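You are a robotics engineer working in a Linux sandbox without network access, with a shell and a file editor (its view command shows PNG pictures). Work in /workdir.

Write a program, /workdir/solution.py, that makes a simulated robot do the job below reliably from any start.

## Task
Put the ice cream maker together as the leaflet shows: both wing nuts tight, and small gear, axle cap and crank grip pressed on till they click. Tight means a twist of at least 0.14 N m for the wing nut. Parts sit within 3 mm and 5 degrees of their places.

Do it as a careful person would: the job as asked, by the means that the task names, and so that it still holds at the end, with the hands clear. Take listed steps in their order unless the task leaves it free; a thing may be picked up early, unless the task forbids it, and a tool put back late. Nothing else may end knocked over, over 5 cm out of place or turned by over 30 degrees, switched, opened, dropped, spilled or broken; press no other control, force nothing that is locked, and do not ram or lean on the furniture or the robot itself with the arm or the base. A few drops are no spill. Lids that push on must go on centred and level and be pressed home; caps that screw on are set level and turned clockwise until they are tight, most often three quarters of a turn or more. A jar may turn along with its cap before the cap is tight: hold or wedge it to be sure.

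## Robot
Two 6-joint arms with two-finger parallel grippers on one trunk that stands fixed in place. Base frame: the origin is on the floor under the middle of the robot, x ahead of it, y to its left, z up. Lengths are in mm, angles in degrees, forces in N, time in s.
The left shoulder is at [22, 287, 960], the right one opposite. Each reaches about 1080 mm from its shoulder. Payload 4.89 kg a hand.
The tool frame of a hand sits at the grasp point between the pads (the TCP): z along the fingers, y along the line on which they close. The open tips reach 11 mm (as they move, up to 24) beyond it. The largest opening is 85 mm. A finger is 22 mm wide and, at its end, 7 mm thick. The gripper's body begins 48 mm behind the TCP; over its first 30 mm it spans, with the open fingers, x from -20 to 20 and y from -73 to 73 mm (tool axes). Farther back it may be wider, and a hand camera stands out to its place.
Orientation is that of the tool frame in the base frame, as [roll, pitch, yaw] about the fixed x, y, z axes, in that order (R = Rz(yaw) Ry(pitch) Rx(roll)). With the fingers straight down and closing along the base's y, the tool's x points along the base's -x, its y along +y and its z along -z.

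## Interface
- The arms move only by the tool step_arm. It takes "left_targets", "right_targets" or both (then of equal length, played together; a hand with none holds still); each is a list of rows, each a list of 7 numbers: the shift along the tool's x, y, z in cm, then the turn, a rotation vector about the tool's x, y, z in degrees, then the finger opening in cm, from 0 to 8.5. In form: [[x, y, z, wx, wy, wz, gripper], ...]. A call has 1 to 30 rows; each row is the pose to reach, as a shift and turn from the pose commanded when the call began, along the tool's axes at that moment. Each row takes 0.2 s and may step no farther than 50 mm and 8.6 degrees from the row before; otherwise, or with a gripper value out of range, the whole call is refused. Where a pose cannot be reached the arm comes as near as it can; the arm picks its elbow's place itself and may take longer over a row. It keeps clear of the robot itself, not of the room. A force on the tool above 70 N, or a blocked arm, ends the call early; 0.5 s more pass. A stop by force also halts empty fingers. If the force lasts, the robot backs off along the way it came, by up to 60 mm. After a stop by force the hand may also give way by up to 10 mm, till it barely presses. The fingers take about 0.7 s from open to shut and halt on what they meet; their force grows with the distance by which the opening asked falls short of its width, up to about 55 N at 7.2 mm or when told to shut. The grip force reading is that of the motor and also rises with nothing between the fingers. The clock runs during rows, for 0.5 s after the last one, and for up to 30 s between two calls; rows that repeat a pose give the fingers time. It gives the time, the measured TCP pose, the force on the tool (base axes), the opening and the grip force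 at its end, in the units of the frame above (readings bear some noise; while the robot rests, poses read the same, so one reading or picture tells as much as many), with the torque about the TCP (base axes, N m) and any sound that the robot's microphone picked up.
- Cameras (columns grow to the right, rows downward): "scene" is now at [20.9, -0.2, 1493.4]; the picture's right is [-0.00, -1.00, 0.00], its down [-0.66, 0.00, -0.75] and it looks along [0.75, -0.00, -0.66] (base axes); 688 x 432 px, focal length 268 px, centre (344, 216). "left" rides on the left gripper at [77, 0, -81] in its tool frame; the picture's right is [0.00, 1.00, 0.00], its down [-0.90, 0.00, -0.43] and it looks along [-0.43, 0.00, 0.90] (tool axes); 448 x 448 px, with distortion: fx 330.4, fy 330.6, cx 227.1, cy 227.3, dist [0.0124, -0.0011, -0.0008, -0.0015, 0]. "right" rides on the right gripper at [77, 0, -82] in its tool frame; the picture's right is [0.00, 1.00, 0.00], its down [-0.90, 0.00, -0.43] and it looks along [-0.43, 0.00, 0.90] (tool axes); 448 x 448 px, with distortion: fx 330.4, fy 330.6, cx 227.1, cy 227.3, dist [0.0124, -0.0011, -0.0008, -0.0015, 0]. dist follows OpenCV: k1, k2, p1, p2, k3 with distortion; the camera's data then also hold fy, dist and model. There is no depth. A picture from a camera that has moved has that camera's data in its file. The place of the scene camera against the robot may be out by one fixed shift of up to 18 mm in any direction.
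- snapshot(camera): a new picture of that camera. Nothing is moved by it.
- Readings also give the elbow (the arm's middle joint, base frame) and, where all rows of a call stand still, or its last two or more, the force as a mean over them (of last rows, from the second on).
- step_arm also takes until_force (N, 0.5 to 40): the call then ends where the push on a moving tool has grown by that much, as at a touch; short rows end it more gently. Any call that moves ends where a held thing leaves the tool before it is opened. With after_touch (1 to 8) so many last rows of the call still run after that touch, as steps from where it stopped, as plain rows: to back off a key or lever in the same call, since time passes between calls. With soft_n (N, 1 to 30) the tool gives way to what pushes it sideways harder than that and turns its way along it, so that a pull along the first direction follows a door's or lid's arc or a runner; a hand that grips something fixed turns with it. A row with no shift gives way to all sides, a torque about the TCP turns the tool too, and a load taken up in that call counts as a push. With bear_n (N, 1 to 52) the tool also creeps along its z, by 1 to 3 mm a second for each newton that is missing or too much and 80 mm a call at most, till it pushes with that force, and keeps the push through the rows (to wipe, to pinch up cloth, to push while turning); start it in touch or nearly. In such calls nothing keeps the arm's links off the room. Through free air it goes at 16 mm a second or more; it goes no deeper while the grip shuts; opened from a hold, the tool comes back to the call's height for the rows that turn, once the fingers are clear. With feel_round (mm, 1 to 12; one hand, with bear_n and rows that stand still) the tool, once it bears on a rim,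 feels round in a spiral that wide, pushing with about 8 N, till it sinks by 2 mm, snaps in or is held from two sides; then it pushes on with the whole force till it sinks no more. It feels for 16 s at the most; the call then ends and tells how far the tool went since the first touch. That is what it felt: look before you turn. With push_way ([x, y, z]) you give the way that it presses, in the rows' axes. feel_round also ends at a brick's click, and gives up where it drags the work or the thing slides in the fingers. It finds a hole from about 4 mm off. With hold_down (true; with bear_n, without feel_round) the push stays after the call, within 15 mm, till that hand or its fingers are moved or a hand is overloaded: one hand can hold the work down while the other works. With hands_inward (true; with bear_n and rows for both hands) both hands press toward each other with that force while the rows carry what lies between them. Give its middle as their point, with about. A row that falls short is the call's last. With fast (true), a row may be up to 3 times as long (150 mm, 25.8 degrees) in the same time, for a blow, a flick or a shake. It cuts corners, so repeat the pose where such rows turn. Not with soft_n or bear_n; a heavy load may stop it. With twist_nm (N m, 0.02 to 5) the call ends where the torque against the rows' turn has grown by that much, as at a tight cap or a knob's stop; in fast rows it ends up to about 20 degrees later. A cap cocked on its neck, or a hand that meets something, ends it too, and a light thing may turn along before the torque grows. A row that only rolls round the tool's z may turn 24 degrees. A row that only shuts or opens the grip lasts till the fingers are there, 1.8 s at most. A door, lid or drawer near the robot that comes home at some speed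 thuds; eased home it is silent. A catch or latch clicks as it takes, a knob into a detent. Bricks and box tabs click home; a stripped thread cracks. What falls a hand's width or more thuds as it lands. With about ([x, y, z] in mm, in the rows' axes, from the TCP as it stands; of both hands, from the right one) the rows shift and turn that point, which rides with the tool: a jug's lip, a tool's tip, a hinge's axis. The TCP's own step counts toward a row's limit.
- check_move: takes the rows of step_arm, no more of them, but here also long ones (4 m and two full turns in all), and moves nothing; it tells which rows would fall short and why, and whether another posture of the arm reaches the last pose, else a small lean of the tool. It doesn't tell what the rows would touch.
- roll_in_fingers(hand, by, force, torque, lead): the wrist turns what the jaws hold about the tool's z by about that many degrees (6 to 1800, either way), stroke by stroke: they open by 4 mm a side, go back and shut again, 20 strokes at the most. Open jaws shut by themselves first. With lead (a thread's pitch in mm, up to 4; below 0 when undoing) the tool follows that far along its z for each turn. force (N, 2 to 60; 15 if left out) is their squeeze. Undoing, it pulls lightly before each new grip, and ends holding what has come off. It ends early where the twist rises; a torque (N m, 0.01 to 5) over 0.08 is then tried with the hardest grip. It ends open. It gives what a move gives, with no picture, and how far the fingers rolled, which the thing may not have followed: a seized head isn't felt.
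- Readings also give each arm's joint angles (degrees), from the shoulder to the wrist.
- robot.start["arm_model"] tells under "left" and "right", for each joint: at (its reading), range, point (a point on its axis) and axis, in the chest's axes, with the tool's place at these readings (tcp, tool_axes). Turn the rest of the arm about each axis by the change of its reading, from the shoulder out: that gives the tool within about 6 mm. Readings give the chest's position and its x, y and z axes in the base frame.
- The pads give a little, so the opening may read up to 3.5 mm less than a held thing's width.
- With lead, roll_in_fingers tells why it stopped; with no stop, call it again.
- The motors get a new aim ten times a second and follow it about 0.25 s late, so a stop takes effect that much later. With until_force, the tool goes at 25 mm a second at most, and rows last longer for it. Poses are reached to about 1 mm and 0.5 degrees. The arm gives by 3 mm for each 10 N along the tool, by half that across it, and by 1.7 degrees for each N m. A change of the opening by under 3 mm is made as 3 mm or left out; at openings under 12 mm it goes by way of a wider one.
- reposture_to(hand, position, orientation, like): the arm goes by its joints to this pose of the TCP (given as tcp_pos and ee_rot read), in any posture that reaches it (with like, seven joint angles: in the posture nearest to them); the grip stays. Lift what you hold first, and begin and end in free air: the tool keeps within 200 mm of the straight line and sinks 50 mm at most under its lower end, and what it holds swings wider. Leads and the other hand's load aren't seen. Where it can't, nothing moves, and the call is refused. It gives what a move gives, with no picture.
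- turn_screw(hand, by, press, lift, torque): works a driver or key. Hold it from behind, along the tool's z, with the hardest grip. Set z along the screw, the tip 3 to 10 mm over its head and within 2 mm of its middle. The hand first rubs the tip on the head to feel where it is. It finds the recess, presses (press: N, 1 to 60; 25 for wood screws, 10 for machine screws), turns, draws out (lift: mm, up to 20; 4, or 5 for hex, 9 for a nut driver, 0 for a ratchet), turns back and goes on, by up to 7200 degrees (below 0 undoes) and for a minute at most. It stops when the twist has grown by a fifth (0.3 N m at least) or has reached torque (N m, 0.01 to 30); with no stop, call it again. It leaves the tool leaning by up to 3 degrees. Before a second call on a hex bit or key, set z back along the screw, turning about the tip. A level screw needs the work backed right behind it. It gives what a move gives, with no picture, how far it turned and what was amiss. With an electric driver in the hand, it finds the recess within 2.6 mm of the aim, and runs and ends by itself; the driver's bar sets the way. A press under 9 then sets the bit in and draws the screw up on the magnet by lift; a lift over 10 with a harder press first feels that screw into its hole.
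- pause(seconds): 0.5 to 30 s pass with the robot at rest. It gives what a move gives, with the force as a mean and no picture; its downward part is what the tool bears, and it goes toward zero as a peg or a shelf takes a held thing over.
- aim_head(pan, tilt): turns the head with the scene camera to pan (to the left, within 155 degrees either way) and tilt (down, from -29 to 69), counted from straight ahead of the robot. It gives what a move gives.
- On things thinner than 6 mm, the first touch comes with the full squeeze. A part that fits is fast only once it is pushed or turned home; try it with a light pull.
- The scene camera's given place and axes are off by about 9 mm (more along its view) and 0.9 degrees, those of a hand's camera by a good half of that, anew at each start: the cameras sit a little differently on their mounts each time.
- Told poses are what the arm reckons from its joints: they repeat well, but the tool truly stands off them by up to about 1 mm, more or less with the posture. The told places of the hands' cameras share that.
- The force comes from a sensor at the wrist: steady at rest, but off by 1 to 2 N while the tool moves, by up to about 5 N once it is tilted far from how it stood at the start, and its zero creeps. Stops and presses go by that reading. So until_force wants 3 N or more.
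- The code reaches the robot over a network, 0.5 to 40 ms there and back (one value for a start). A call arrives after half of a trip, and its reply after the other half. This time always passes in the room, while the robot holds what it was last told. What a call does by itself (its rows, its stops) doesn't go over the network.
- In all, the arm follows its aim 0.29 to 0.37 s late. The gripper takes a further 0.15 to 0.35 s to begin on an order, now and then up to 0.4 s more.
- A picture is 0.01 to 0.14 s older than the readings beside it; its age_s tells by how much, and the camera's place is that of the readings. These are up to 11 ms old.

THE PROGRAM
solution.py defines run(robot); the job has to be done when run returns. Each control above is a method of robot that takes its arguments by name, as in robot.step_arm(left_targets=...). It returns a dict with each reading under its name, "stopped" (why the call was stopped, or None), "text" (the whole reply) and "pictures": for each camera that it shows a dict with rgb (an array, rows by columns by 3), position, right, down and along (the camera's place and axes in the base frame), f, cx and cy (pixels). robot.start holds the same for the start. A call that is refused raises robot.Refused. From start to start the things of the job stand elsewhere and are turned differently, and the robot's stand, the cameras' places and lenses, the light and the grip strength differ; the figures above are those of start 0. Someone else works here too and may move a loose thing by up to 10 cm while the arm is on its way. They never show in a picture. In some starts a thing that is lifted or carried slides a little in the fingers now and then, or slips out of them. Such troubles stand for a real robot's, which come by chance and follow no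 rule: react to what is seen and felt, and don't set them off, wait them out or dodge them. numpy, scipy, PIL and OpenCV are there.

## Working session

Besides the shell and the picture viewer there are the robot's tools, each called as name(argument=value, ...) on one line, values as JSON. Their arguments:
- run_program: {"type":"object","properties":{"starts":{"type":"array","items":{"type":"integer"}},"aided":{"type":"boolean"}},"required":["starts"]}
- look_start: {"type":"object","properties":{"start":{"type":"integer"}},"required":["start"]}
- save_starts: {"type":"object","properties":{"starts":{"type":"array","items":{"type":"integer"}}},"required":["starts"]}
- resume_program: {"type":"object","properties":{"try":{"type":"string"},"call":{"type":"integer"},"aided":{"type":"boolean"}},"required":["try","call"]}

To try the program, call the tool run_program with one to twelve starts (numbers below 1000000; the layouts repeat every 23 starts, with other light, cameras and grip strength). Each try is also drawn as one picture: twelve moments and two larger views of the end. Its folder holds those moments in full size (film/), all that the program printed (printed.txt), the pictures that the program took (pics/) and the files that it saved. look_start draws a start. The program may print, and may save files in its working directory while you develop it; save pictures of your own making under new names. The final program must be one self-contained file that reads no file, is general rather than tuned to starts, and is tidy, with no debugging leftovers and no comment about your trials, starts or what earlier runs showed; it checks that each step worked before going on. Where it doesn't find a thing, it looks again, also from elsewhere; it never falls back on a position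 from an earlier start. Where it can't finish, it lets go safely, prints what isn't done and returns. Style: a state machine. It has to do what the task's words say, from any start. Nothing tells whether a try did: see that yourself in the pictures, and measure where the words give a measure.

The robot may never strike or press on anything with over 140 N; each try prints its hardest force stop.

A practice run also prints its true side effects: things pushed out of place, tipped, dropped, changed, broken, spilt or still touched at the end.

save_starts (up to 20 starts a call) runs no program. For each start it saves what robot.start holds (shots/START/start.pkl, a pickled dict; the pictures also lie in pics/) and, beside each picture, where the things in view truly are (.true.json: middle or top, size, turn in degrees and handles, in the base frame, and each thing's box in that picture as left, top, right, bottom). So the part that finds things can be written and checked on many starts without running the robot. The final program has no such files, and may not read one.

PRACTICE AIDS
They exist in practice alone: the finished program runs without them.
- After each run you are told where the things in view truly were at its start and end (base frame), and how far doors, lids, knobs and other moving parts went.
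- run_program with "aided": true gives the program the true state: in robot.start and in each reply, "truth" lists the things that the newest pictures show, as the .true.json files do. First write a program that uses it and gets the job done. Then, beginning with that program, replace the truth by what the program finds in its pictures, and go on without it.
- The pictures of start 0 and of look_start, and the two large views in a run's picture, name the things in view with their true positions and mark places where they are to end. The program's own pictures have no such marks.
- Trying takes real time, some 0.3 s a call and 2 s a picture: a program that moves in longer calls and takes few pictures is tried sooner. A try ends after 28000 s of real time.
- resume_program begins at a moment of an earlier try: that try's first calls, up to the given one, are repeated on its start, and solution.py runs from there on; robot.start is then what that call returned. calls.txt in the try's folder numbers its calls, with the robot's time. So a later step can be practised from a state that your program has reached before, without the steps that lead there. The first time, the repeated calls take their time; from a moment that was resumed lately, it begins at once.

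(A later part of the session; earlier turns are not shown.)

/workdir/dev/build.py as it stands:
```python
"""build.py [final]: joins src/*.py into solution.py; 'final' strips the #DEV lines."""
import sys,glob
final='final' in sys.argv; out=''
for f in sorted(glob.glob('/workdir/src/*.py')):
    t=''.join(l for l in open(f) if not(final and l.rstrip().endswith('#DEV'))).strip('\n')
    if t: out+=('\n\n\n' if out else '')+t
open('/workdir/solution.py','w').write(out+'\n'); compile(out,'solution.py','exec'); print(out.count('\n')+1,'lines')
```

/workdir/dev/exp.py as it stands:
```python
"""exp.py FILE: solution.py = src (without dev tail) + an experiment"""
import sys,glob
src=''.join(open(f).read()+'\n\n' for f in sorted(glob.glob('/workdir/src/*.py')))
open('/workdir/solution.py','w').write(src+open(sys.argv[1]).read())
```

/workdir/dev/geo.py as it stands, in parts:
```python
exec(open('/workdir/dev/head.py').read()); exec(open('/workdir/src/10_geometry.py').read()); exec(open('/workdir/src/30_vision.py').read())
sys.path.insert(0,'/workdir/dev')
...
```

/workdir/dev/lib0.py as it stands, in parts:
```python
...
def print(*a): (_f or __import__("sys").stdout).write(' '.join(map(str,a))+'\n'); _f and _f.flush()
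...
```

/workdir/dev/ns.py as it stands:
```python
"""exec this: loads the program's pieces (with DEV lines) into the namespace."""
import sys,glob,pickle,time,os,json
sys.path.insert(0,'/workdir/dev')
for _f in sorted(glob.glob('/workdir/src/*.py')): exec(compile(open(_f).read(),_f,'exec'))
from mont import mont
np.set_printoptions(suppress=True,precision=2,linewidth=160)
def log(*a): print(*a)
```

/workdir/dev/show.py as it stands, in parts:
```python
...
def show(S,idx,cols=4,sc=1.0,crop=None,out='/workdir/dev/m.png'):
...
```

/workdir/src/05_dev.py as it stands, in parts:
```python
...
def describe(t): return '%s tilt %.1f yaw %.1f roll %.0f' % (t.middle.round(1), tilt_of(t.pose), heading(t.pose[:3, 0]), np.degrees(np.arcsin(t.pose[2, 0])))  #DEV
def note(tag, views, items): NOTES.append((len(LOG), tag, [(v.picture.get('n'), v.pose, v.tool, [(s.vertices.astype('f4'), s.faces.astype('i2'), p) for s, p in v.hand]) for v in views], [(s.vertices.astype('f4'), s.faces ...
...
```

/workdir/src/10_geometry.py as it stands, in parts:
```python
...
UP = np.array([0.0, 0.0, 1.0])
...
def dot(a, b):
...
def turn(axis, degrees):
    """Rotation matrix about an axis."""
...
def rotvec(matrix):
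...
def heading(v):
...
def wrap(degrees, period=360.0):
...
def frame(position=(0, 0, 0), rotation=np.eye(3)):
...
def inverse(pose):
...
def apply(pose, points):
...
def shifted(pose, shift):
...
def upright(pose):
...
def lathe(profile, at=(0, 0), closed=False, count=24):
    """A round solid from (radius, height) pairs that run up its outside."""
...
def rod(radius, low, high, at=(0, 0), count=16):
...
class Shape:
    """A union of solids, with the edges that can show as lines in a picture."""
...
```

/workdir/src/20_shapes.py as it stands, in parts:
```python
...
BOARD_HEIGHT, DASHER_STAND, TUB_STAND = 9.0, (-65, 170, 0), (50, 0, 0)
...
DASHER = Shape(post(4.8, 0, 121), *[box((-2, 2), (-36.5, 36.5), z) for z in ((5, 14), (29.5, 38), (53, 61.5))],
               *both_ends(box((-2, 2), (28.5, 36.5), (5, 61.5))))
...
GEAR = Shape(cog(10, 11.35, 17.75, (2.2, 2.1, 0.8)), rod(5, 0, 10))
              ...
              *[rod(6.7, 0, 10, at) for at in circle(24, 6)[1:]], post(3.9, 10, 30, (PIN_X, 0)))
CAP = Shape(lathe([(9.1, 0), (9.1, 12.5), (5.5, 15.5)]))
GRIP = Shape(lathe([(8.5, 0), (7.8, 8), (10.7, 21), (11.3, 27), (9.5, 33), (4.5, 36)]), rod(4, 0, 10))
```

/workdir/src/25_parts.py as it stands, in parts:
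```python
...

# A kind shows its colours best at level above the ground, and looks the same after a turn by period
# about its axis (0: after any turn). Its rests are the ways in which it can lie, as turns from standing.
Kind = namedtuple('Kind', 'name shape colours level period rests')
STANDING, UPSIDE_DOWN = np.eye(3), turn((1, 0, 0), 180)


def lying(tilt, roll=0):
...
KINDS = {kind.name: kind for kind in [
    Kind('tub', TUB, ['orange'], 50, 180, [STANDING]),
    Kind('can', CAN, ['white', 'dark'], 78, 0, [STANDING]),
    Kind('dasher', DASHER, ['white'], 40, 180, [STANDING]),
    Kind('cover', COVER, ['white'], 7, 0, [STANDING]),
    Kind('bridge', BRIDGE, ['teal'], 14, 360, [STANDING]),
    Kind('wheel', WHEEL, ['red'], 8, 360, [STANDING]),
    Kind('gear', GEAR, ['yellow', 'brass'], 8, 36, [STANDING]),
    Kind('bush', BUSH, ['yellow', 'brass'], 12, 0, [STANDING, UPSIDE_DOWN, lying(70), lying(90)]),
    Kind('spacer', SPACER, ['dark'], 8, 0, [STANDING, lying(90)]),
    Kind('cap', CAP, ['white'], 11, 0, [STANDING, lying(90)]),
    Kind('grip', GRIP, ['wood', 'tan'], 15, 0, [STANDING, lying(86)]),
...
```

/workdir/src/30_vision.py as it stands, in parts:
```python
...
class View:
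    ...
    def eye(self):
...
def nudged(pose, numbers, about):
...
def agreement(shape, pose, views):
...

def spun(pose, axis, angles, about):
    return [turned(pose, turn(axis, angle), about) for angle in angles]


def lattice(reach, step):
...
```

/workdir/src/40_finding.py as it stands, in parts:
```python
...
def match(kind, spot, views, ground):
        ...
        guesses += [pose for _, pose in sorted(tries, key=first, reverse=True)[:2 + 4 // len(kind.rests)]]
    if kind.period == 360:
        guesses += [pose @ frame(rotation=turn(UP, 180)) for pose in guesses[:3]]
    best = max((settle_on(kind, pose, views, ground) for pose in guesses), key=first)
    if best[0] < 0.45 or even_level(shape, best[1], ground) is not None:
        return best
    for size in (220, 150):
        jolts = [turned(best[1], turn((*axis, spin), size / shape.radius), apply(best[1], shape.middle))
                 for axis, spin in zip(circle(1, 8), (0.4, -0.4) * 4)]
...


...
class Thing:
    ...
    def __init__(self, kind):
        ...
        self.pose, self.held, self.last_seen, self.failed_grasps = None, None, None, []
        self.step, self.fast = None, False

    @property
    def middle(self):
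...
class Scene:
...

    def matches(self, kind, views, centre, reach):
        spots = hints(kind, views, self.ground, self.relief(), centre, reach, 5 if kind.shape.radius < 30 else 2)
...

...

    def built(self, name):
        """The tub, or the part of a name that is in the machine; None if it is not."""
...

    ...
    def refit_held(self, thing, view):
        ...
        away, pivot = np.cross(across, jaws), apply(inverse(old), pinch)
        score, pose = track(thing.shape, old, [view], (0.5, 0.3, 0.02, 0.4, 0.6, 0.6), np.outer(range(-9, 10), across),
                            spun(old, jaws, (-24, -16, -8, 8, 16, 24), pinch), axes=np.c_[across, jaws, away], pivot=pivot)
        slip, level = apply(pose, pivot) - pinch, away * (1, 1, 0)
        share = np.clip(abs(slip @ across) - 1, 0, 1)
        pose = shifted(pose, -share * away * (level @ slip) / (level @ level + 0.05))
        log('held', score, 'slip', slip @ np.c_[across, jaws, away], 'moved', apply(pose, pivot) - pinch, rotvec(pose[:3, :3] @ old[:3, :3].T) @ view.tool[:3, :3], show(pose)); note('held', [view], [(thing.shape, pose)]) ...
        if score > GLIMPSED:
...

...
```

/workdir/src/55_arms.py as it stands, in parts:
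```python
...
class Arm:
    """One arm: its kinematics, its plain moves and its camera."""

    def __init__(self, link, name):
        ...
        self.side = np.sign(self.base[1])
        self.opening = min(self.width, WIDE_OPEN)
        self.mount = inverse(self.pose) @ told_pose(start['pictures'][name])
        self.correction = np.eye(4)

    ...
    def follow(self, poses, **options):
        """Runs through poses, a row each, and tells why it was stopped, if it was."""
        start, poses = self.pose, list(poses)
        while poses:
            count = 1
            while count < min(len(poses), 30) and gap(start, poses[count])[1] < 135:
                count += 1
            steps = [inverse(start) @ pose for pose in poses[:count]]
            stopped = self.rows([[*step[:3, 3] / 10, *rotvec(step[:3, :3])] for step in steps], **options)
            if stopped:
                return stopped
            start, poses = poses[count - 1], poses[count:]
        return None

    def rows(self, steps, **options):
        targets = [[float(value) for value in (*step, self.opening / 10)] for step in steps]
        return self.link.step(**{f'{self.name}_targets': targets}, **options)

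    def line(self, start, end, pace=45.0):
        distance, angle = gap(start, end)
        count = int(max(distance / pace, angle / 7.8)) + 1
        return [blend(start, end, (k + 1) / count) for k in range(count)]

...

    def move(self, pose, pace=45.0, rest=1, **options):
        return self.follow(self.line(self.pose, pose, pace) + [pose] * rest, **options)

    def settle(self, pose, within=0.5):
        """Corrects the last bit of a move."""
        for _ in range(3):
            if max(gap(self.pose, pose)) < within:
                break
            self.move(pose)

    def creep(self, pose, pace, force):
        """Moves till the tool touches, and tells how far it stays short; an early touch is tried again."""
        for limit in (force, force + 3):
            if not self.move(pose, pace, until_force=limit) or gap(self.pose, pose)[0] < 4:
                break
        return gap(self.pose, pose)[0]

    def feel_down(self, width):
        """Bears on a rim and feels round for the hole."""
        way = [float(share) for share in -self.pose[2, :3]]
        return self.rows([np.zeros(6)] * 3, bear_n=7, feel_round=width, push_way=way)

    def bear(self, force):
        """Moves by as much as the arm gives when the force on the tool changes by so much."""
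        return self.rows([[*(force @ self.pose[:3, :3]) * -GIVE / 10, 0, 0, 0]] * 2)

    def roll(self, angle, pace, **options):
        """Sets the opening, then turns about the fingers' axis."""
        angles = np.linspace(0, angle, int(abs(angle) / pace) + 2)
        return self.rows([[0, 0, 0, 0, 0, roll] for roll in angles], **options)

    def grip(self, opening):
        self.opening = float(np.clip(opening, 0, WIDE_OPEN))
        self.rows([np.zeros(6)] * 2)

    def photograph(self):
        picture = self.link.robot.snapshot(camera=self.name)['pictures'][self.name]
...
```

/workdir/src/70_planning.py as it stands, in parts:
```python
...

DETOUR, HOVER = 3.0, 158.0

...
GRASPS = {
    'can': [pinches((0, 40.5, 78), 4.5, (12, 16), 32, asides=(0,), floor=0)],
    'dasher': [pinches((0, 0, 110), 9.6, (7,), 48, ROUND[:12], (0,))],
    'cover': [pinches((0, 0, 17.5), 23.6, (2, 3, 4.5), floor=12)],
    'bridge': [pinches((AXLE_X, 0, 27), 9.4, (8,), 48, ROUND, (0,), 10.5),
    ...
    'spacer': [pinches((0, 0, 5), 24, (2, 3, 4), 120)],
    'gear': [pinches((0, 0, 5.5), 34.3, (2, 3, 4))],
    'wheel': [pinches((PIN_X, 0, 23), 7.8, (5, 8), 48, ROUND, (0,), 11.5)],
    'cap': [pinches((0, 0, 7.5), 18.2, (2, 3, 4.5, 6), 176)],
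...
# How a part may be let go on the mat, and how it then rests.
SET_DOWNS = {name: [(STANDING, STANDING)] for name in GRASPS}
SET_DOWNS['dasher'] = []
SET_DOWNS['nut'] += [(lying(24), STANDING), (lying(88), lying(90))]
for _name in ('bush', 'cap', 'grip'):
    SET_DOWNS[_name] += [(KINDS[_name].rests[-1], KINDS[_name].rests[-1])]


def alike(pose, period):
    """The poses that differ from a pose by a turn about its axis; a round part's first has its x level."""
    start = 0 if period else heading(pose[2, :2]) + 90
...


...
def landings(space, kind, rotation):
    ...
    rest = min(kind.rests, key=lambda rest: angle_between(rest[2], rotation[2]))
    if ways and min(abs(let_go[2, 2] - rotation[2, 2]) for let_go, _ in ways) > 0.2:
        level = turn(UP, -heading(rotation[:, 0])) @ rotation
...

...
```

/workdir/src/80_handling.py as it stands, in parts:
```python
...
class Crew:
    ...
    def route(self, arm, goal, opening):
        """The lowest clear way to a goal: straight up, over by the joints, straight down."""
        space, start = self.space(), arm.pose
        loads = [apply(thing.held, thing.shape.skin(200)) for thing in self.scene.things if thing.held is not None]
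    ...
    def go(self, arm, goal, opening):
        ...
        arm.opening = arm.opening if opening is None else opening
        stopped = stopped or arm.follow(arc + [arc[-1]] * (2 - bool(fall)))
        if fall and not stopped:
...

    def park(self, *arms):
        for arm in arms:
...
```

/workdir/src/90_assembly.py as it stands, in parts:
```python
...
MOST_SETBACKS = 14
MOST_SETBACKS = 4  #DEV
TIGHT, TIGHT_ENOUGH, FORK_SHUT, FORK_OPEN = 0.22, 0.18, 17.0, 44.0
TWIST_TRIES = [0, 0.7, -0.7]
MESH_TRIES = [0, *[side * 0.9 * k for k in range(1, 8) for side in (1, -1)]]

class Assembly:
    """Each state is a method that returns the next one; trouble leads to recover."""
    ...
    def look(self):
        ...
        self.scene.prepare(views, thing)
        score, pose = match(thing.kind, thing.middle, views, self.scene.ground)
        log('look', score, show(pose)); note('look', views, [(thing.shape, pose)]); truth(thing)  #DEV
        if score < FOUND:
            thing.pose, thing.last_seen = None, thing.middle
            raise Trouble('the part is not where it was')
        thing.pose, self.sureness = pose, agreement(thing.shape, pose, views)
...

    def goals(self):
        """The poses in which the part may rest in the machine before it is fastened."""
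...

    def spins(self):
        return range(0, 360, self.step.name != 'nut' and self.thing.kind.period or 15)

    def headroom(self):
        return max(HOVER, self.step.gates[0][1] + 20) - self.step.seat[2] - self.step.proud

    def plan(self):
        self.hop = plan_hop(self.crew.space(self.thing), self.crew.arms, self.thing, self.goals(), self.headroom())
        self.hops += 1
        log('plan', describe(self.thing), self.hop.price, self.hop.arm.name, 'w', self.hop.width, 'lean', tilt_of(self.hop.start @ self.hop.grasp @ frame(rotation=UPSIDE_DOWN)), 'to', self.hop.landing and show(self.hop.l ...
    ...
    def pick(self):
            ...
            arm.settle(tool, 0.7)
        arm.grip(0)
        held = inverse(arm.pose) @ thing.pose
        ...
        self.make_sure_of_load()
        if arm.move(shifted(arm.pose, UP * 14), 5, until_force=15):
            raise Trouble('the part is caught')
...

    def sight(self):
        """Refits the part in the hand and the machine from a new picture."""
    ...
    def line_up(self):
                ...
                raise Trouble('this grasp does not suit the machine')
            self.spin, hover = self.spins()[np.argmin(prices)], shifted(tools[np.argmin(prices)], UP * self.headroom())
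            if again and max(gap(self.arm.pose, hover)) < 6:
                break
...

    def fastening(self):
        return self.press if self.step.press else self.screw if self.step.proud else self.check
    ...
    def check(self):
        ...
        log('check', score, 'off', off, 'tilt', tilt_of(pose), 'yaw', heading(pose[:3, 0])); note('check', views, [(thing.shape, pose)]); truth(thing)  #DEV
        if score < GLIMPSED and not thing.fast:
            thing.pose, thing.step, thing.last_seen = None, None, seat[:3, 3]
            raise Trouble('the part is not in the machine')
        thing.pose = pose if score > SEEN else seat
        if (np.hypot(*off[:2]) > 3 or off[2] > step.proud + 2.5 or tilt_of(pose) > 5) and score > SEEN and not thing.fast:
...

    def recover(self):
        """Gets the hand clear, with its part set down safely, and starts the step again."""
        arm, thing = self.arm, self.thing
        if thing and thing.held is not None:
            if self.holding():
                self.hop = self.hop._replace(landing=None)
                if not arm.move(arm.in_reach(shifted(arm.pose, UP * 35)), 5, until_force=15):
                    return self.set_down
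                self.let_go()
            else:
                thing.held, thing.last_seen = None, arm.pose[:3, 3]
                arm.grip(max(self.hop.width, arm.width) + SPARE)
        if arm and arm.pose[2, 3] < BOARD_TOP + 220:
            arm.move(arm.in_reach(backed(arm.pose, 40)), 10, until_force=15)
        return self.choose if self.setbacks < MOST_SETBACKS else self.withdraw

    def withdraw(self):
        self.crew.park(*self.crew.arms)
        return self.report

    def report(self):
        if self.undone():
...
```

```bash
cd /workdir; cp -r src /tmp/src_021
python3 - <<'EOF'
import re
def sub(path, old, new, count=1):
    s=open(path).read()
    assert s.count(old)>=1, (path, old)
    open(path,'w').write(s.replace(old,new,count))
p='/workdir/src/55_arms.py'
sub(p,'''    """One arm: its kinematics, its plain moves and its camera."""''','''    """One arm: its kinematics, its plain moves and its camera; aim is the pose last commanded."""''')
sub(p,'''        self.opening = min(self.width, WIDE_OPEN)
''','''        self.aim, self.opening = self.pose, min(self.width, WIDE_OPEN)
''')
sub(p,'''        start, poses = self.pose, list(poses)
        while poses:
            count = 1
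            while count < min(len(poses), 30) and gap(start, poses[count])[1] < 135:
                count += 1
            steps = [inverse(start) @ pose for pose in poses[:count]]
            stopped = self.rows([[*step[:3, 3] / 10, *rotvec(step[:3, :3])] for step in steps], **options)
            if stopped:
                return stopped
            start, poses = poses[count - 1], poses[count:]
        return None

    def rows(self, steps, **options):
        targets = [[float(value) for value in (*step, self.opening / 10)] for step in steps]
        return self.link.step(**{f'{self.name}_targets': targets}, **options)
''','''        while poses:
            count = 1
            while count < min(len(poses), 30) and gap(self.aim, poses[count])[1] < 135:
                count += 1
            steps = [inverse(self.aim) @ pose for pose in poses[:count]]
            stopped = self.rows([[*step[:3, 3], *rotvec(step[:3, :3])] for step in steps], **options)
            if stopped:
                return stopped
            poses = poses[count:]
        return None

    def rows(self, steps, **options):
        """Runs through shifts and turns from the present aim, along the tool's axes."""
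        targets = np.c_[steps, np.full(len(steps), self.opening)] / (10, 10, 10, 1, 1, 1, 10)
        stopped = self.link.step(**{f'{self.name}_targets': targets.tolist()}, **options)
        reached = not stopped and 'out of reach' not in self.link.readings['text']
        self.aim = self.aim @ nudged(np.eye(4), steps[-1], np.zeros(3)) if reached else self.pose
        return stopped
''')
s=open(p).read()
a=s.index('    def move(self, pose, pace=45.0'); b=s.index('    def grip(self')
s=s[:a]+'''    def move(self, pose, pace=45.0, rest=1, **options):
        return self.follow(self.line(self.aim, pose, pace) + [pose] * rest, **options)

    def shift(self, shift, pace, **options):
        return self.move(self.in_reach(shifted(self.aim, shift)), pace, **options)

    def settle(self, pose):
        """Corrects the last bit of a move; the arm goes in whole millimetres."""
        error = (pose - self.pose)[:3, 3]
        if abs(error).max() > 0.7:
            self.move(shifted(self.aim, error.round()))

    def creep(self, pose, pace, force):
        """Moves till the tool touches, and tells how far it stays short; an early touch is tried again."""
        for limit in (force, force + 3):
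            if not self.move(pose, pace, until_force=limit) or gap(self.pose, pose)[0] < 4:
                break
        return gap(self.pose, pose)[0]

    def peck(self, aside, lift, depth, force):
        """Lifts the tool, steps aside and lowers it till it touches, to a depth under its present place."""
        raised = shifted(self.aim, UP * lift)
        over, low = shifted(raised, aside), shifted(self.aim, aside - UP * depth)
        way = self.line(self.aim, raised, 4) * bool(lift) + self.line(raised, over, 4) * bool(np.any(aside))
        return self.follow(way + self.line(over, low, 2.5) + [low], until_force=force)

    def bear(self, force):
        """Moves by as much as the arm gives when the force on the tool changes by so much."""
        return self.rows([[*(force @ self.pose[:3, :3]) * -GIVE, 0, 0, 0]] * 2)

    def roll(self, angle, pace, **options):
        """Sets the opening, then turns about the fingers' axis."""
        angles = np.linspace(0, angle, int(abs(angle) / pace) + 2)
        return self.rows([[0, 0, 0, 0, 0, roll] for roll in angles], **options)

'''+s[b:]
open(p,'w').write(s)
EOF
grep -n "in_reach\|settle(" src/*.py | cut -c1-150; cat dev/dry.py; cat dev/mock.py
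```

```text
src/55_arms.py:102:    def in_reach(self, pose):
src/55_arms.py:148:        return self.move(self.in_reach(shifted(self.aim, shift)), pace, **options)
src/55_arms.py:150:    def settle(self, pose):
src/80_handling.py:37:            raised = np.array([arm.in_reach(shifted(pose, UP * lift)) for lift in LIFTS])
src/80_handling.py:73:            self.travel(arm, arm.in_reach(arm.watching(spot, distance, arm.side * (azimuth + shift), lean)), WIDE_OPEN)
src/90_assembly.py:139:        arm.settle(backed(tool, READY), 1.2)
src/90_assembly.py:143:            arm.settle(tool, 0.7)
src/90_assembly.py:167:        arm.move(arm.in_reach(backed(arm.pose, READY)), 15)
src/90_assembly.py:252:            arm.settle(over, 0.5)
src/90_assembly.py:308:            return arm.in_reach(frame(self.fork_point() + UP * height) @ fork @ frame(rotation=turn(UP, start)))
src/90_assembly.py:316:        arm.settle(over_wings(22), 1)
src/90_assembly.py:319:        arm.settle(over_wings(0), 0.7)
src/90_assembly.py:333:        arm.move(arm.in_reach(shifted(arm.pose, UP * 35)), 15)
src/90_assembly.py:365:            arm.settle(shifted(edge, top() + UP * 8), 0.6)
src/90_assembly.py:373:            arm.move(arm.in_reach(shifted(arm.pose, UP * 40)), 15)
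src/90_assembly.py:416:                if not arm.move(arm.in_reach(shifted(arm.pose, UP * 35)), 5, until_force=15):
src/90_assembly.py:423:            arm.move(arm.in_reach(backed(arm.pose, 40)), 10, until_force=15)
"""dry.py layout...: runs the state machine with blind stubs for vision and a trivial contact model."""
exec(open('/workdir/dev/ns.py').read()); exec(open('/workdir/dev/data.py').read())
from mock import Mock
def log(*a): LOG.append(' '.join(str(x) for x in a))
def note(*a): pass
def truth(t): pass
def track(shape,pose,*a,**k): return .7,pose
def fit(shape,pose,*a,**k): return pose
def agreement(*a): return .6
def sort_colours(*a): return {1:1}
def match(kind,spot,*a): return .9,JOB.thing.pose
class M(Mock):
    def step_arm(s,**kw):
        h='left' if 'left_targets' in kw else 'right'; rows=kw[h+'_targets']; s.st['text']=''; s.st['stopped']=None
        for k in ('left','right'): s.st[k+'_ft_torque']=[0,0,0]
        if 'twist_nm' in kw:
            s.k=s.__dict__.get('k',0)+1
            if s.k%13==0: kw[h+'_targets']=rows[:4]; s.st['stopped']='twist'
        if len(rows)==2 and abs(rows[-1][5]-3.5)<1e-6: s.st[h+'_ft_torque']=[0,0,.3]
        if sys._getframe(3).f_code.co_name=='bear': s.st['text']='heard: snap'
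        r=Mock.step_arm(s,**kw)
        if rows[-1][6]==0 and JOB.thing.step is None: r[h+'_width']=s.st[h+'_width']=JOB.hop.width
        return r
for i in map(int,sys.argv[1:]):
    LOG.clear(); m=M(i); JOB=Assembly(m); board,poses=pickle.load(open(RUNS[i]+'/scene.pkl','rb'))
    def find_table():
        JOB.scene=JOB.crew.scene=Scene(board)
        for t,p in zip(JOB.scene.things,poses): t.pose=p
        JOB.scene.tub.pose=frame(poses[0][:3,3],turn(UP,wrap(heading(poses[0][:3,0]),180)))
        return JOB.choose
    JOB.find_table=find_table; t0=time.time()
    try: JOB.run()
    finally: open('/tmp/dry%d.txt'%i,'w').write('\n'.join(LOG))
    print(i,'time',m.st['time'],'calls',m.n,'cpu',round(time.time()-t0),'hops',JOB.hops,[l for l in LOG if l.startswith('!!')],flush=True)
"""Kinematics-only stand-in for dry runs."""
import sys,pickle,copy,runpy,os,numpy as np
sys.path.insert(0,'/workdir/dev')
from scipy.spatial.transform import Rotation as Rot
from lib0 import ik,rpy
from truth import truth
class Mock:
    class Refused(Exception): pass
    def __init__(s,n):
        s.start=pickle.load(open(f'/workdir/shots/{n}/start.pkl','rb')); s.start['truth']=truth(n); s.st=dict(s.start); s.n=0
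    def reply(s): s.n+=1; r=dict(s.st); r['pictures']={}; return r
    def step_arm(s,left_targets=None,right_targets=None,**kw):
        for h,rows in (('left',left_targets),('right',right_targets)):
            if rows is None: continue
            assert 1<=len(rows)<=30
            p0=np.array(s.st[h+'_tcp_pos']); R0=rpy(s.st[h+'_ee_rot']); pp,RR=p0,R0
            for r in rows:
                p=p0+R0@np.array(r[:3])*10; R=R0@Rot.from_rotvec(r[3:6],degrees=True).as_matrix()
                w=Rot.from_matrix(RR.T@R).as_rotvec(degrees=True)
                assert kw.get("fast") or np.linalg.norm(p-pp)<=50.01 and (np.linalg.norm(w)<=8.6 or (np.hypot(*w[:2])<1e-3 and abs(w[2])<=24)) and 0<=r[6]<=8.5,(r,w)
                q=ik(h,p,R)
                if q is None or abs(q[5])>175: print('MOCK unreachable',h,p.round(),q)
                pp,RR=p,R
            s.st[h+'_tcp_pos']=list(p.round(1).tolist()); s.st[h+'_ee_rot']=Rot.from_matrix(R).as_euler('xyz',degrees=True).round(1).tolist(); s.st[h+'_width']=r[6]*10
            s.st['time']=round(s.st['time']+.2*len(rows)+.5,1)
        return s.reply()
    def snapshot(s,camera): s.n+=1; return {'stopped':None,'text':'','pictures':{camera:s.start['pictures'][camera]},'truth':s.start['truth']}
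    def __getattr__(s,k): return lambda **kw: s.reply()
if __name__=='__main__':
    m=Mock(int(sys.argv[1])); os.makedirs('/tmp/mock',exist_ok=True); os.chdir('/tmp/mock')
    runpy.run_path('/workdir/solution.py')['run'](m); print('calls',m.n,'time',m.st['time'])
```

```bash
cd /workdir; grep -h -A1 '^check' runs/02[01]*/log.txt | grep -v '^--' | paste - - | sed -E 's/check ([0-9.]+) off (\[[^]]*\]) tilt ([0-9.]+).*truth ([a-z ]+) \[.*/\1 \4 \2 \3/' | sort -n | cut -c1-70 | head -14
python3 - <<'EOF'
def sub(path, old, new, count=1):
    s=open(path).read()
    assert s.count(old)>=1, (path, old)
    open(path,'w').write(s.replace(old,new,count))
def between(path, a, b, new):
    s=open(path).read(); i=s.index(a); j=s.index(b,i) if b else len(s)
    open(path,'w').write(s[:i]+new+s[j:])
open('/workdir/dev/ed.py','w').write('''def sub(path, old, new, count=1):
    path='/workdir/src/'+path; s=open(path).read()
    assert s.count(old)>=1, (path, old)
    open(path,'w').write(s.replace(old,new,count))
def between(path, a, b, new):
    path='/workdir/src/'+path; s=open(path).read(); i=s.index(a); j=s.index(b,i) if b else len(s)
    open(path,'w').write(s[:i]+new+s[j:])
''')
exec(open('/workdir/dev/ed.py').read())
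between('30_vision.py','def track(','def spun(','''def track(shape, pose, views, play, shifts, turned_poses=(), doubts=(0.06, 0.06), **how):
    """Refits a pose, and gives its agreement; one that is shifted or turned far must be better by doubts."""
    slid = [(slide(shape, start, views, shifts), start) for start in (pose, *turned_poses)]
    fits = [(fit(shape, pose, views, play, count=240, **how), 0)]
    for scores, start in sorted(slid, key=lambda pair: -pair[0].max())[:3]:
        far = fit(shape, shifted(start, shifts[np.argmax(scores)]), views, np.multiply(play, 3), count=240, **how)
        fits.append((far, doubts[start is not pose]))
    rated = [(agreement(shape, one, views), doubt, one) for one, doubt in fits]
    log('    track', np.array([r[:2] for r in rated]).T.round(2).tolist()) if doubts[0] > 0.1 else 0  #DEV
    score, _, pose = max(rated, key=lambda rating: rating[0] - rating[1])
    return score, pose


''')
# kinds
sub('20_shapes.py',"CAP = Shape(lathe([(9.1, 0), (9.1, 12.5), (5.5, 15.5)]))","CAP = Shape(lathe([(9.1, 0), (9.1, 12.5), (5.5, 15.5)]), rod(4.9, 0, 10))")
between('25_parts.py','# A kind shows','STANDING, UPSIDE','''# A kind shows its colours best at level above the ground, and looks the same after a turn by period
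# about its axis (0: after any turn). Its rests are the ways in which it can lie, as turns from standing;
# after a fall, it may also lie in one of its tumbles.
Kind = namedtuple('Kind', 'name shape colours level period rests tumbles', defaults=((),))
''')
sub('25_parts.py',"78, 0, [STANDING]),","78, 0, [STANDING], [lying(90)]),")
sub('25_parts.py',"40, 180, [STANDING]),","40, 180, [STANDING], [lying(90, 0)]),")
sub('25_parts.py',"8, 36, [STANDING]),","8, 36, [STANDING], [lying(90)]),")
sub('25_parts.py',"11, 0, [STANDING, lying(90)]),","11, 0, [STANDING, lying(90)], [UPSIDE_DOWN]),")
EOF
python3 - <<'EOF'
exec(open('/workdir/dev/ns.py').read())
for r in (0,90): print(r, np.ptp(DASHER.vertices@lying(90,r).T,axis=0), np.ptp(GEAR.vertices@lying(90,r).T,axis=0))
EOF
```

```text
0.08 wing nut [ 3.25 -0.42 10.4 ] 3.38
0.08 wing nut [-2.1  -6.44  7.11] 2.69
0.08 wing nut [-2.39 -6.5   7.85] 0.69
0.09 wing nut [-2.34 -5.07  6.59] 1.35
0.09 wing nut [-2.39 -5.23  7.31] 1.45
0.09 wing nut [-2.59 -6.16  7.15] 1.74
0.09 wing nut [-2.72 -5.84  7.5 ] 1.68
0.09 wing nut [-3.35 -5.85  8.53] 0.18
0.1 wing nut [-2.47 -5.9   7.65] 0.7
0.1 wing nut [-2.67 -5.54  7.34] 1.88
0.1 wing nut [-2.88 -6.05  7.47] 2.64
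0.11 wing nut [-2.53 -5.61  7.38] 1.72
0.19 axle cap [ 0.44 -1.06  0.11] 0.32
0.2 dasher [-0.29  2.69 -0.02] 3.99
0 [  9.6 121.   73. ] [35.5  10.   34.26]
90 [ 73.  121.    9.6] [34.26 10.   35.5 ]
```

```bash
cd /workdir; grep -h -A1 '^check' runs/02[01]*/log.txt | grep -v '^--' | paste - - | sed -E 's/check ([0-9.]+) off (\[[^]]*\]) tilt ([0-9.]+).*truth ([a-z ]+) \[.*/\1 \4 \2 \3/' | sort -n | cut -c1-70 | sed -n 15,22p
python3 - <<'EOF'
exec(open('/workdir/dev/ed.py').read())
sub('25_parts.py',"[lying(90, 0)]","[lying(90, 90)]")
F='40_finding.py'
sub(F,'''    if kind.period == 360:
        guesses += [pose @ frame(rotation=turn(UP, 180)) for pose in guesses[:3]]
    best = max((settle_on(kind, pose, views, ground) for pose in guesses), key=first)
''','''    best = max((settle_on(kind, pose, views, ground) for pose in guesses), key=first)
    if kind.period == 360:
        twins = [best[1] @ frame(rotation=turn(UP, angle)) for angle in (64, 116, 180, 244, 296)]
        best = max([best, *(settle_on(kind, pose, views, ground) for pose in twins)], key=first)
''')
sub(F,'''        self.step, self.fast = None, False

''','''        self.step, self.fast, self.fallen = None, False, False

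    def lose(self, spot):
        """Notes that the part has got away at a spot; from now on it may lie anyhow and on anything."""
        self.kind = self.kind._replace(rests=[*self.kind.rests, *self.kind.tumbles], tumbles=[])
        self.pose, self.held, self.step, self.last_seen, self.fallen = None, None, None, spot, True

''')
between(F,'    def matches(self','    def built(self','''    def grounds(self, thing):
        """What a loose part may be lying on."""
        return [self.ground, self.relief(thing)] if thing.fallen else [self.ground]

    def matches(self, thing, views, centre, reach):
        kind = thing.kind
        for ground in self.grounds(thing):
            spots = hints(kind, views, ground, self.relief(), centre, reach, 5 if kind.shape.radius < 30 else 2)
            if kind.name == 'dasher' and not thing.fallen:
                spots.append(apply(self.board, DASHER_STAND) + UP * kind.level)
            for spot in spots:
                if facing := facing_views(views, spot, 4):
                    score, pose = match(kind, spot, facing, ground)
                    if thing.fallen: log('  offer', kind.name, score, agreement(kind.shape, pose, facing), spot.round(), show(pose)); note('offer', facing, [(kind.shape, pose)])  #DEV
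                    if score > FOUND and agreement(kind.shape, pose, facing) > SEEN * thing.fallen:
                        yield score, pose, kind.name

    def search(self, views, centre, reach):
        """Looks for the missing things, large ones first; the best fits have the first choice."""
        for large in (True, False, False):
            self.prepare(views)
            missing = [thing for thing in self.things
                       if thing.pose is None and thing.held is None and (thing.shape.radius > 30) == large]
            samples = {thing.kind.name: thing for thing in sorted(missing, key=lambda thing: thing.fallen)}
            offers = [offer for thing in samples.values() for offer in self.matches(thing, views, centre, reach)]
            for score, pose, name in sorted(offers, key=first, reverse=True):
                middle = apply(pose, KINDS[name].shape.middle)
                takers = [thing for thing in missing if thing.kind.name == name and thing.pose is None]
                if takers and all(np.linalg.norm(thing.middle - middle) > 16 or thing.shape.radius > 30 and not large
                                  for thing in self.others()):
                    takers[0].pose = pose
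                    log('found', name, round(score, 2), describe(takers[0]))  #DEV

''')
sub(F,'''        score, pose = track(thing.shape, old, [view], (0.5, 0.3, 0.02, 0.4, 0.6, 0.6), np.outer(range(-9, 10), across),
                            spun(old, jaws, (-24, -16, -8, 8, 16, 24), pinch), axes=np.c_[across, jaws, away], pivot=pivot)
        slip, level = apply(pose, pivot) - pinch, away * (1, 1, 0)
        share = np.clip(abs(slip @ across) - 1, 0, 1)
''','''        score, pose = track(thing.shape, old, [view], (0.5, 0.3, 0.02, 0.4, 0.6, 0.6), np.outer(range(-9, 10), across),
                            spun(old, jaws, (-24, -16, -8, 8, 16, 24), pinch), (0.17, 0.3),
                            axes=np.c_[across, jaws, away], pivot=pivot)
        slip, level = apply(pose, pivot) - pinch, away * (1, 1, 0)
        share = np.clip(abs(slip @ across) - 2, 0, 1) * (thing.kind.name != 'can')
''')
EOF
```

```text
0.46 wing nut [ 1.01  0.08 -0.36] 0.92
0.48 dasher [ 0.17 -0.55  0.11] 0.39
0.48 wheel spacer [ 0.87 -0.93 -0.47] 0.39
0.51 gear bridge [ 0.48  0.29 -0.52] 0.07
0.55 crank wheel [ 0.24 -0.07 -0.58] 0.17
0.55 gear bridge [-0.31 -0.34 -0.24] 0.07
0.55 wing nut [-0.57  0.01  0.53] 1.64
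0.57 can cover [-0.04  0.31  0.92] 0.54
```

```bash
cd /workdir; python3 - <<'EOF'
exec(open('/workdir/dev/ed.py').read())
F='40_finding.py'
between(F,"                middle = apply(pose, KINDS[name].shape.middle)","                    takers[0].pose = pose",'''                middle, hollow = apply(pose, KINDS[name].shape.middle), ('tub', 'can') * samples[name].fallen
                taken = any(np.linalg.norm(t.middle - middle) < 16 for t in self.others() if t.kind.name not in hollow)
                takers = [thing for thing in missing if thing.kind.name == name and thing.pose is None]
                if takers and not taken:
''')
P='70_planning.py'
sub(P,"""    'can': [pinches((0, 40.5, 78), 4.5, (12, 16), 32, asides=(0,), floor=0)],
    'dasher': [pinches((0, 0, 110), 9.6, (7,), 48, ROUND[:12], (0,))],
""","""    'can': [pinches((0, 40.5, 78), 4.5, (12, 16), 32, asides=(0,), floor=0),
            pinches((0, 40.5, 78), 4.5, (10,), asides=(0,), price=3, exact=False)],
    'dasher': [pinches((0, 0, 110), 9.6, (7,), 48, ROUND[:12], (0,)),
               pinches((0, 0, 106), 9.6, (2, 3, 4), 72, price=2)],
""")
sub(P,"""    'gear': [pinches((0, 0, 5.5), 34.3, (2, 3, 4))],
""","""    'gear': [pinches((0, 0, 5.5), 34.3, (2, 3, 4)), pinches((0, 0, 5), 35.5, (4,), 64, (90,), price=3, exact=False)],
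""")
between(P,"SET_DOWNS = {name","def alike(","""SET_DOWNS = {
    **{name: [(STANDING, STANDING)] for name in GRASPS},
    **{name: [(STANDING, STANDING), (KINDS[name].rests[-1],) * 2] for name in ('bush', 'cap', 'grip')},
    'dasher': [(lying(90, 90), lying(90, 90))],
    'nut': [(STANDING, STANDING), (lying(24), STANDING), (lying(88), lying(90))],
}


""")
sub(P,"    if ways and min(abs(let_go[2, 2] - rotation[2, 2]) for let_go, _ in ways) > 0.2:","    if kind.name != 'dasher' and min(abs(let_go[2, 2] - rotation[2, 2]) for let_go, _ in ways) > 0.2:")
H='80_handling.py'
sub(H,"space, start = self.space(), arm.pose","space, start = self.space(), arm.aim")
between(H,"        stopped = stopped or arm.follow(arc","    def park(","""        stopped = stopped or arm.follow(arc + arc[-1:] * bool(fall) + fall + [goal] * 2)
        if stopped or gap(arm.pose, goal)[0] > 12:
            raise Trouble(f'the move was cut short: {stopped}')
        if max(gap(arm.pose, goal)) > 2:
            arm.aim = arm.pose

""")
A='90_assembly.py'
between(A,"TWIST_TRIES =","class Assembly",'''MOST_PECKS = 13
BRIDGE_TWISTS = [0, 0.8, -0.8]
MESH_TWISTS = [0, *[side * 1.1 * k for k in range(1, 7) for side in (1, -1)]]


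def likeliest(spots, misses):
    """Which of some spots about a hole's supposed middle is likeliest to be over it, after the misses."""
    holes = lattice((4, 4, 0), 0.25)

    def chances(points):
        return 0.9 / (1 + np.linalg.norm(np.reshape(points, (-1, 1, 3))[..., :2] - holes[:, :2], axis=2) ** 6)

    return np.argmax(chances(spots) @ ((1 + dot(holes, holes)) ** -2 * np.prod(1 - chances(misses), axis=0)))


''')
sub(A,'''        score, pose = match(thing.kind, thing.middle, views, self.scene.ground)
''','''        fits = [one for ground in self.scene.grounds(thing) for one in (
            match(thing.kind, thing.middle, views, ground), settle_on(thing.kind, thing.pose, views, ground))]
        score, pose = max(fits, key=first)
''')
sub(A,'''            thing.pose, thing.last_seen = None, thing.middle
            raise Trouble('the part is not where it was')''','''            thing.lose(thing.middle)
            raise Trouble('the part is not where it was')''')
sub(A,'''    def headroom(self):
        return max(HOVER, self.step.gates[0][1] + 20) - self.step.seat[2] - self.step.proud
''','''    def headroom(self):
        """How high over that rest the part is brought: just over its first gate, but clear of the studs."""
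        return max(HOVER, self.step.gates[0][1] + 8) - self.step.seat[2] - self.step.proud
''')
sub(P,"DETOUR, HOVER = 3.0, 158.0","DETOUR, HOVER = 3.0, 138.0")
sub(A,"self.goals(), self.headroom())\n        self.hops","self.goals(), self.headroom() + 15)\n        self.hops")
between(A,"        arm.settle(backed(tool, READY), 1.2)","        arm.grip(0)",'''        if max(gap(arm.aim, backed(tool, READY))) > 2:
            arm.move(backed(tool, READY))
        if arm.creep(tool, 5, 4.5) > 3:
            raise Trouble('the fingers met something')
        if not self.link.readings['stopped']:
            arm.settle(tool)
''')
sub(A,"if arm.move(shifted(arm.pose, UP * 14), 5, until_force=15):","if arm.shift(UP * 14, 5, until_force=15):")
sub(A,"arm.move(arm.in_reach(backed(arm.pose, READY)), 15)","arm.move(arm.in_reach(backed(arm.aim, READY)), 15)")
between(A,"    def sight(self):","    def fastening(self)",'''    def sight(self, base):
        """Refits the part in the hand, the machine and the part of it that comes next from a new picture."""
        self.make_sure_of_load()
        view = self.arm.photograph()
        if self.scene.refit_held(self.thing, view) < GLIMPSED and self.thing.shape.radius < 30:
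            raise Trouble('the part sits badly in the hand')
        self.find_machine([view])
        if base is not self.scene.tub:
            self.scene.refit_part(base, [view])

    def line_up(self):
        """Holds the part over its place, turned as suits the arm best."""
        for again in range(3):
            tools = self.goals() @ inverse(self.thing.held)
            prices = tool_prices(self.crew.space(), [self.arm], tools, self.hop.width, 'build', self.headroom())[0]
            prices += [gap(tool, self.arm.pose)[1] / 300 for tool in tools]
            if again and np.isfinite(prices[best]):
                prices[best] -= 1
            if not np.isfinite(prices.min()):
                raise Trouble('this grasp does not suit the machine')
            best = np.argmin(prices)
            self.spin, hover = self.spins()[best], shifted(tools[best], UP * self.headroom())
            if again and max(gap(self.arm.pose, hover)) < 5:
                return self.insert
            self.crew.travel(self.arm, hover)
            self.sight(self.scene.built(self.step.gates[0][0]))
        raise Trouble('the part keeps shifting in the hand')

    def foot(self):
        """The height of the foot of the part in the hand over the tub's."""
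        return (self.arm.pose @ self.thing.held - self.scene.tub.pose)[2, 3]

    def centred(self, base, height, twist=0):
        """The pose of the part with its foot at a height, centred on a part of the machine."""
        tub, spin = self.scene.tub.pose, self.spin + twist
        if self.step.name == 'wheel':
            spin -= wrap(heading(self.scene.built('gear').pose[:3, 0]) - heading(tub[:3, 0]), 36) * 10 / 28
        if base.kind.name == 'gear':
            spot = (self.arm.pose @ self.thing.held)[:3, 3]
        else:
            spot = apply(base.pose, np.subtract((*self.step.seat[:2], height), base.step.seat if base.step else 0))
        return frame((*spot[:2], tub[2, 3] + height), tub[:3, :3] @ turn(UP, spin))

    def pass_gate(self, base, height, bottom):
        """Lowers the part through a gate; where it lands on a rim, it tries the spots around."""
        arm, thing, misses, meshing = self.arm, self.thing, [], base.kind.name == 'gear'
        through = height - min(4.5, 0.5 * (height - bottom))
        twists = MESH_TWISTS if meshing else BRIDGE_TWISTS if self.step.name == 'bridge' else [0]
        if self.foot() > height + 14:
            if arm.creep(self.centred(base, height + 7) @ inverse(thing.held), 5, 5) > 4:
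                raise Trouble('the part met something on its way down')
            self.sight(base)
        for attempt, twist in zip(range(MOST_PECKS), itertools.cycle(twists)):
            if self.foot() < through:
                return
            if attempt in (2, 6) and not meshing:
                arm.shift(UP * 4, 4)
                self.sight(base)
            goal = self.centred(base, max(self.foot(), height + 2.5), twist)
            if gap(goal, arm.pose @ thing.held)[1] > (1 if len(twists) == 1 else 0.45):
                arm.move(goal @ inverse(thing.held))
            off = (arm.pose @ thing.held - goal)[:3, 3]
            steps = lattice((3, 3, 0), 1) * (not meshing) - off.round() * (1, 1, 0)
            tried = [(tool @ thing.held - goal)[:3, 3] for tool, other in misses if other == twist]
            arm.peck(steps[likeliest(off + steps, tried)], max(-off[2].round(), 0), self.foot() - bottom, 4)
            log('peck', attempt, 'off', (arm.pose @ thing.held - goal)[:2, 3], 'foot', self.foot(), 'gate', height)  #DEV
            self.make_sure_of_load()
            misses.append((arm.pose, twist))
            if self.foot() > through and not meshing:
                arm.shift(UP * (through - 2 - self.foot()), 1.5, until_force=10)
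                log('  push', (arm.pose @ thing.held - goal)[:2, 3], 'foot', self.foot())  #DEV
        if self.foot() > through:
            raise Trouble('the part finds no way in')

    def insert(self):
        step, thing = self.step, self.thing
        rest = step.seat[2] + step.proud
        for (name, height), bottom in zip(step.gates, [height + 6 for _, height in step.gates[1:]] + [rest - 4]):
            self.pass_gate(self.scene.built(name), height, bottom)
        if self.foot() > rest + 1.5 or not self.link.readings['stopped']:
            self.arm.shift(UP * (rest - 8 - self.foot()), 2, until_force=6)
        log('seated', self.foot(), 'of', rest)  #DEV
        self.make_sure_of_load()
        self.let_go()
        self.note_in_place(thing.pose)
        return self.fastening()

    def note_in_place(self, pose):
        height = self.scene.tub.pose[2, 3] + self.step.seat[2] + self.step.proud
        self.thing.pose = upright(frame((*pose[:2, 3], height), pose[:3, :3]))
        self.thing.step, self.thing.failed_grasps = self.step, []

''')
sub(A,"""        arm.settle(over_wings(22), 1)
""","""        arm.move(over_wings(22), rest=0)
""")
sub(A,"arm.settle(over_wings(0), 0.7)","arm.settle(over_wings(0))")
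sub(A,"""        arm.move(arm.in_reach(shifted(arm.pose, UP * 35)), 15)
        nut.fast""","""        arm.shift(UP * 35, 15)
        nut.fast""")
sub(A,"arm.settle(shifted(edge, top() + UP * 8), 0.6)","arm.move(shifted(edge, top() + UP * 8))")
sub(A,"            arm.move(arm.in_reach(shifted(arm.pose, UP * 40)), 15)","            arm.shift(UP * 50, 15)")
between(A,"        if score < GLIMPSED and not thing.fast:","        thing.pose = pose if score","""        if score < SEEN and not thing.fast:
            thing.lose(seat[:3, 3])
            raise Trouble('the part is not in the machine')
""")
between(A,"    def recover(self):","    def withdraw(self)",'''    def recover(self):
        """Gets the hand clear, with its part set down safely, and starts the step again."""
        arm, thing, onward = self.arm, self.thing, self.choose
        if thing and thing.held is not None:
            if self.holding():
                self.hop = self.hop._replace(landing=None)
                if not arm.shift(UP * 35, 5, until_force=15):
                    return self.set_down
                self.let_go()
            else:
                pose = arm.pose @ thing.held
                thing.lose(apply(pose, thing.shape.middle))
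                if np.hypot(*(pose - self.goals()[0])[:2, 3]) < 12:
                    self.note_in_place(pose)
                    onward = self.check
                arm.grip(max(self.hop.width, arm.width) + SPARE)
        if arm and arm.pose[2, 3] < BOARD_TOP + 220:
            arm.move(arm.in_reach(backed(arm.pose, 40)), 10, until_force=15)
        return onward if self.setbacks < MOST_SETBACKS else self.withdraw

''')
sub(A,"MOST_SETBACKS = 4  #DEV","MOST_SETBACKS = 6  #DEV")
EOF
sed -n '/def line_up/,/def foot/p' src/90_assembly.py | head -5; python3 dev/build.py
```

```text
    def line_up(self):
        """Holds the part over its place, turned as suits the arm best."""
        for again in range(3):
            tools = self.goals() @ inverse(self.thing.held)
            prices = tool_prices(self.crew.space(), [self.arm], tools, self.hop.width, 'build', self.headroom())[0]
1920 lines
```

```bash
cd /workdir; python3 - <<'EOF'
exec(open('/workdir/dev/ed.py').read())
A='90_assembly.py'
sub(A,'''            prices += [gap(tool, self.arm.pose)[1] / 300 for tool in tools]
            if again and np.isfinite(prices[best]):
                prices[best] -= 1
            if not''','''            prices += [gap(tool, self.arm.pose)[1] / (30 if again else 300) for tool in tools]
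            if not''')
sub(A,'''            best = np.argmin(prices)
            self.spin, hover = self.spins()[best], shifted(tools[best], UP * self.headroom())
''','''            self.spin, hover = self.spins()[np.argmin(prices)], shifted(tools[np.argmin(prices)], UP * self.headroom())
''')
sub(A,"    def pass_gate(self, base, height, bottom):","    def pass_gate(self, base, height, floor):")
sub(A,"        through = height - min(4.5, 0.5 * (height - bottom))\n","        through, bottom = height - min(4.5, 0.55 * (height - floor)), floor - 4 * (floor < self.rest() + 1)\n")
between(A,"        step, thing = self.step, self.thing\n        rest = step.seat","        if self.foot() > rest + 1.5","""        gates, rest = self.step.gates, self.rest()
        for (name, height), floor in zip(gates, [height + 6 for _, height in gates[1:]] + [rest]):
            self.pass_gate(self.scene.built(name), height, floor)
""")
sub(A,"self.note_in_place(thing.pose)\n        return self.fastening()","self.note_in_place(self.thing.pose)\n        return self.fastening()")
sub(A,'''        height = self.scene.tub.pose[2, 3] + self.step.seat[2] + self.step.proud
        self.thing.pose = upright(frame((*pose[:2, 3], height), pose[:3, :3]))
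''','''        self.thing.pose = upright(frame((*pose[:2, 3], self.scene.tub.pose[2, 3] + self.rest()), pose[:3, :3]))
''')
between(A,"    def goals(self):","    def spins(self)",'''    def rest(self):
        """How high the part's foot rests in the machine before it is fastened."""
        return self.step.seat[2] + self.step.proud

    def goals(self):
        """The poses in which the part may rest there."""
        seat = self.scene.tub.pose @ frame((*self.step.seat[:2], self.rest()))
        return np.array([seat @ frame(rotation=turn(UP, spin)) for spin in self.spins()])

''')
sub(A,"+ 8) - self.step.seat[2] - self.step.proud","+ 8) - self.rest()")
between('55_arms.py','    def peck(','    def bear(','''    def peck(self, aside, lift, depth, force):
        """Lifts the tool, steps aside and lowers it till it touches, to a depth under its present place."""
        here = shifted(self.aim, UP * (self.pose - self.aim)[2, 3])
        raised, over, low = (shifted(here, shift) for shift in (UP * lift, aside + UP * lift, aside - UP * depth))
        way = self.line(self.aim, raised, 4) * bool(lift) + self.line(raised, over, 4) * bool(np.any(aside))
        return self.follow(way + self.line(over, low, 2.5) + [low], until_force=force)

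''')
EOF
grep -n "foot()\[\|at_height\|self.aim(" src/*.py; sed -i 's/^def sort_colours(\*a).*/&\ndef settle_on(kind,pose,*a): return .8,pose/' dev/dry.py; python3 dev/build.py; (timeout 500 python3 dev/dry.py 4 2 15 > /tmp/d1.txt 2>&1 &) ; timeout 500 python3 dev/dry.py 9 21 0 2>&1 | tail -12; sleep 20; tail -12 /tmp/d1.txt
```

```text
1919 lines
9 time 683.9 calls 396 cpu 47 hops 14 []
21 time 768.3 calls 426 cpu 57 hops 15 []
0 time 716.8 calls 403 cpu 54 hops 14 []
4 time 658.7 calls 376 cpu 38 hops 13 []
2 time 731.4 calls 411 cpu 62 hops 14 []
15 time 780.3 calls 441 cpu 52 hops 16 []
```

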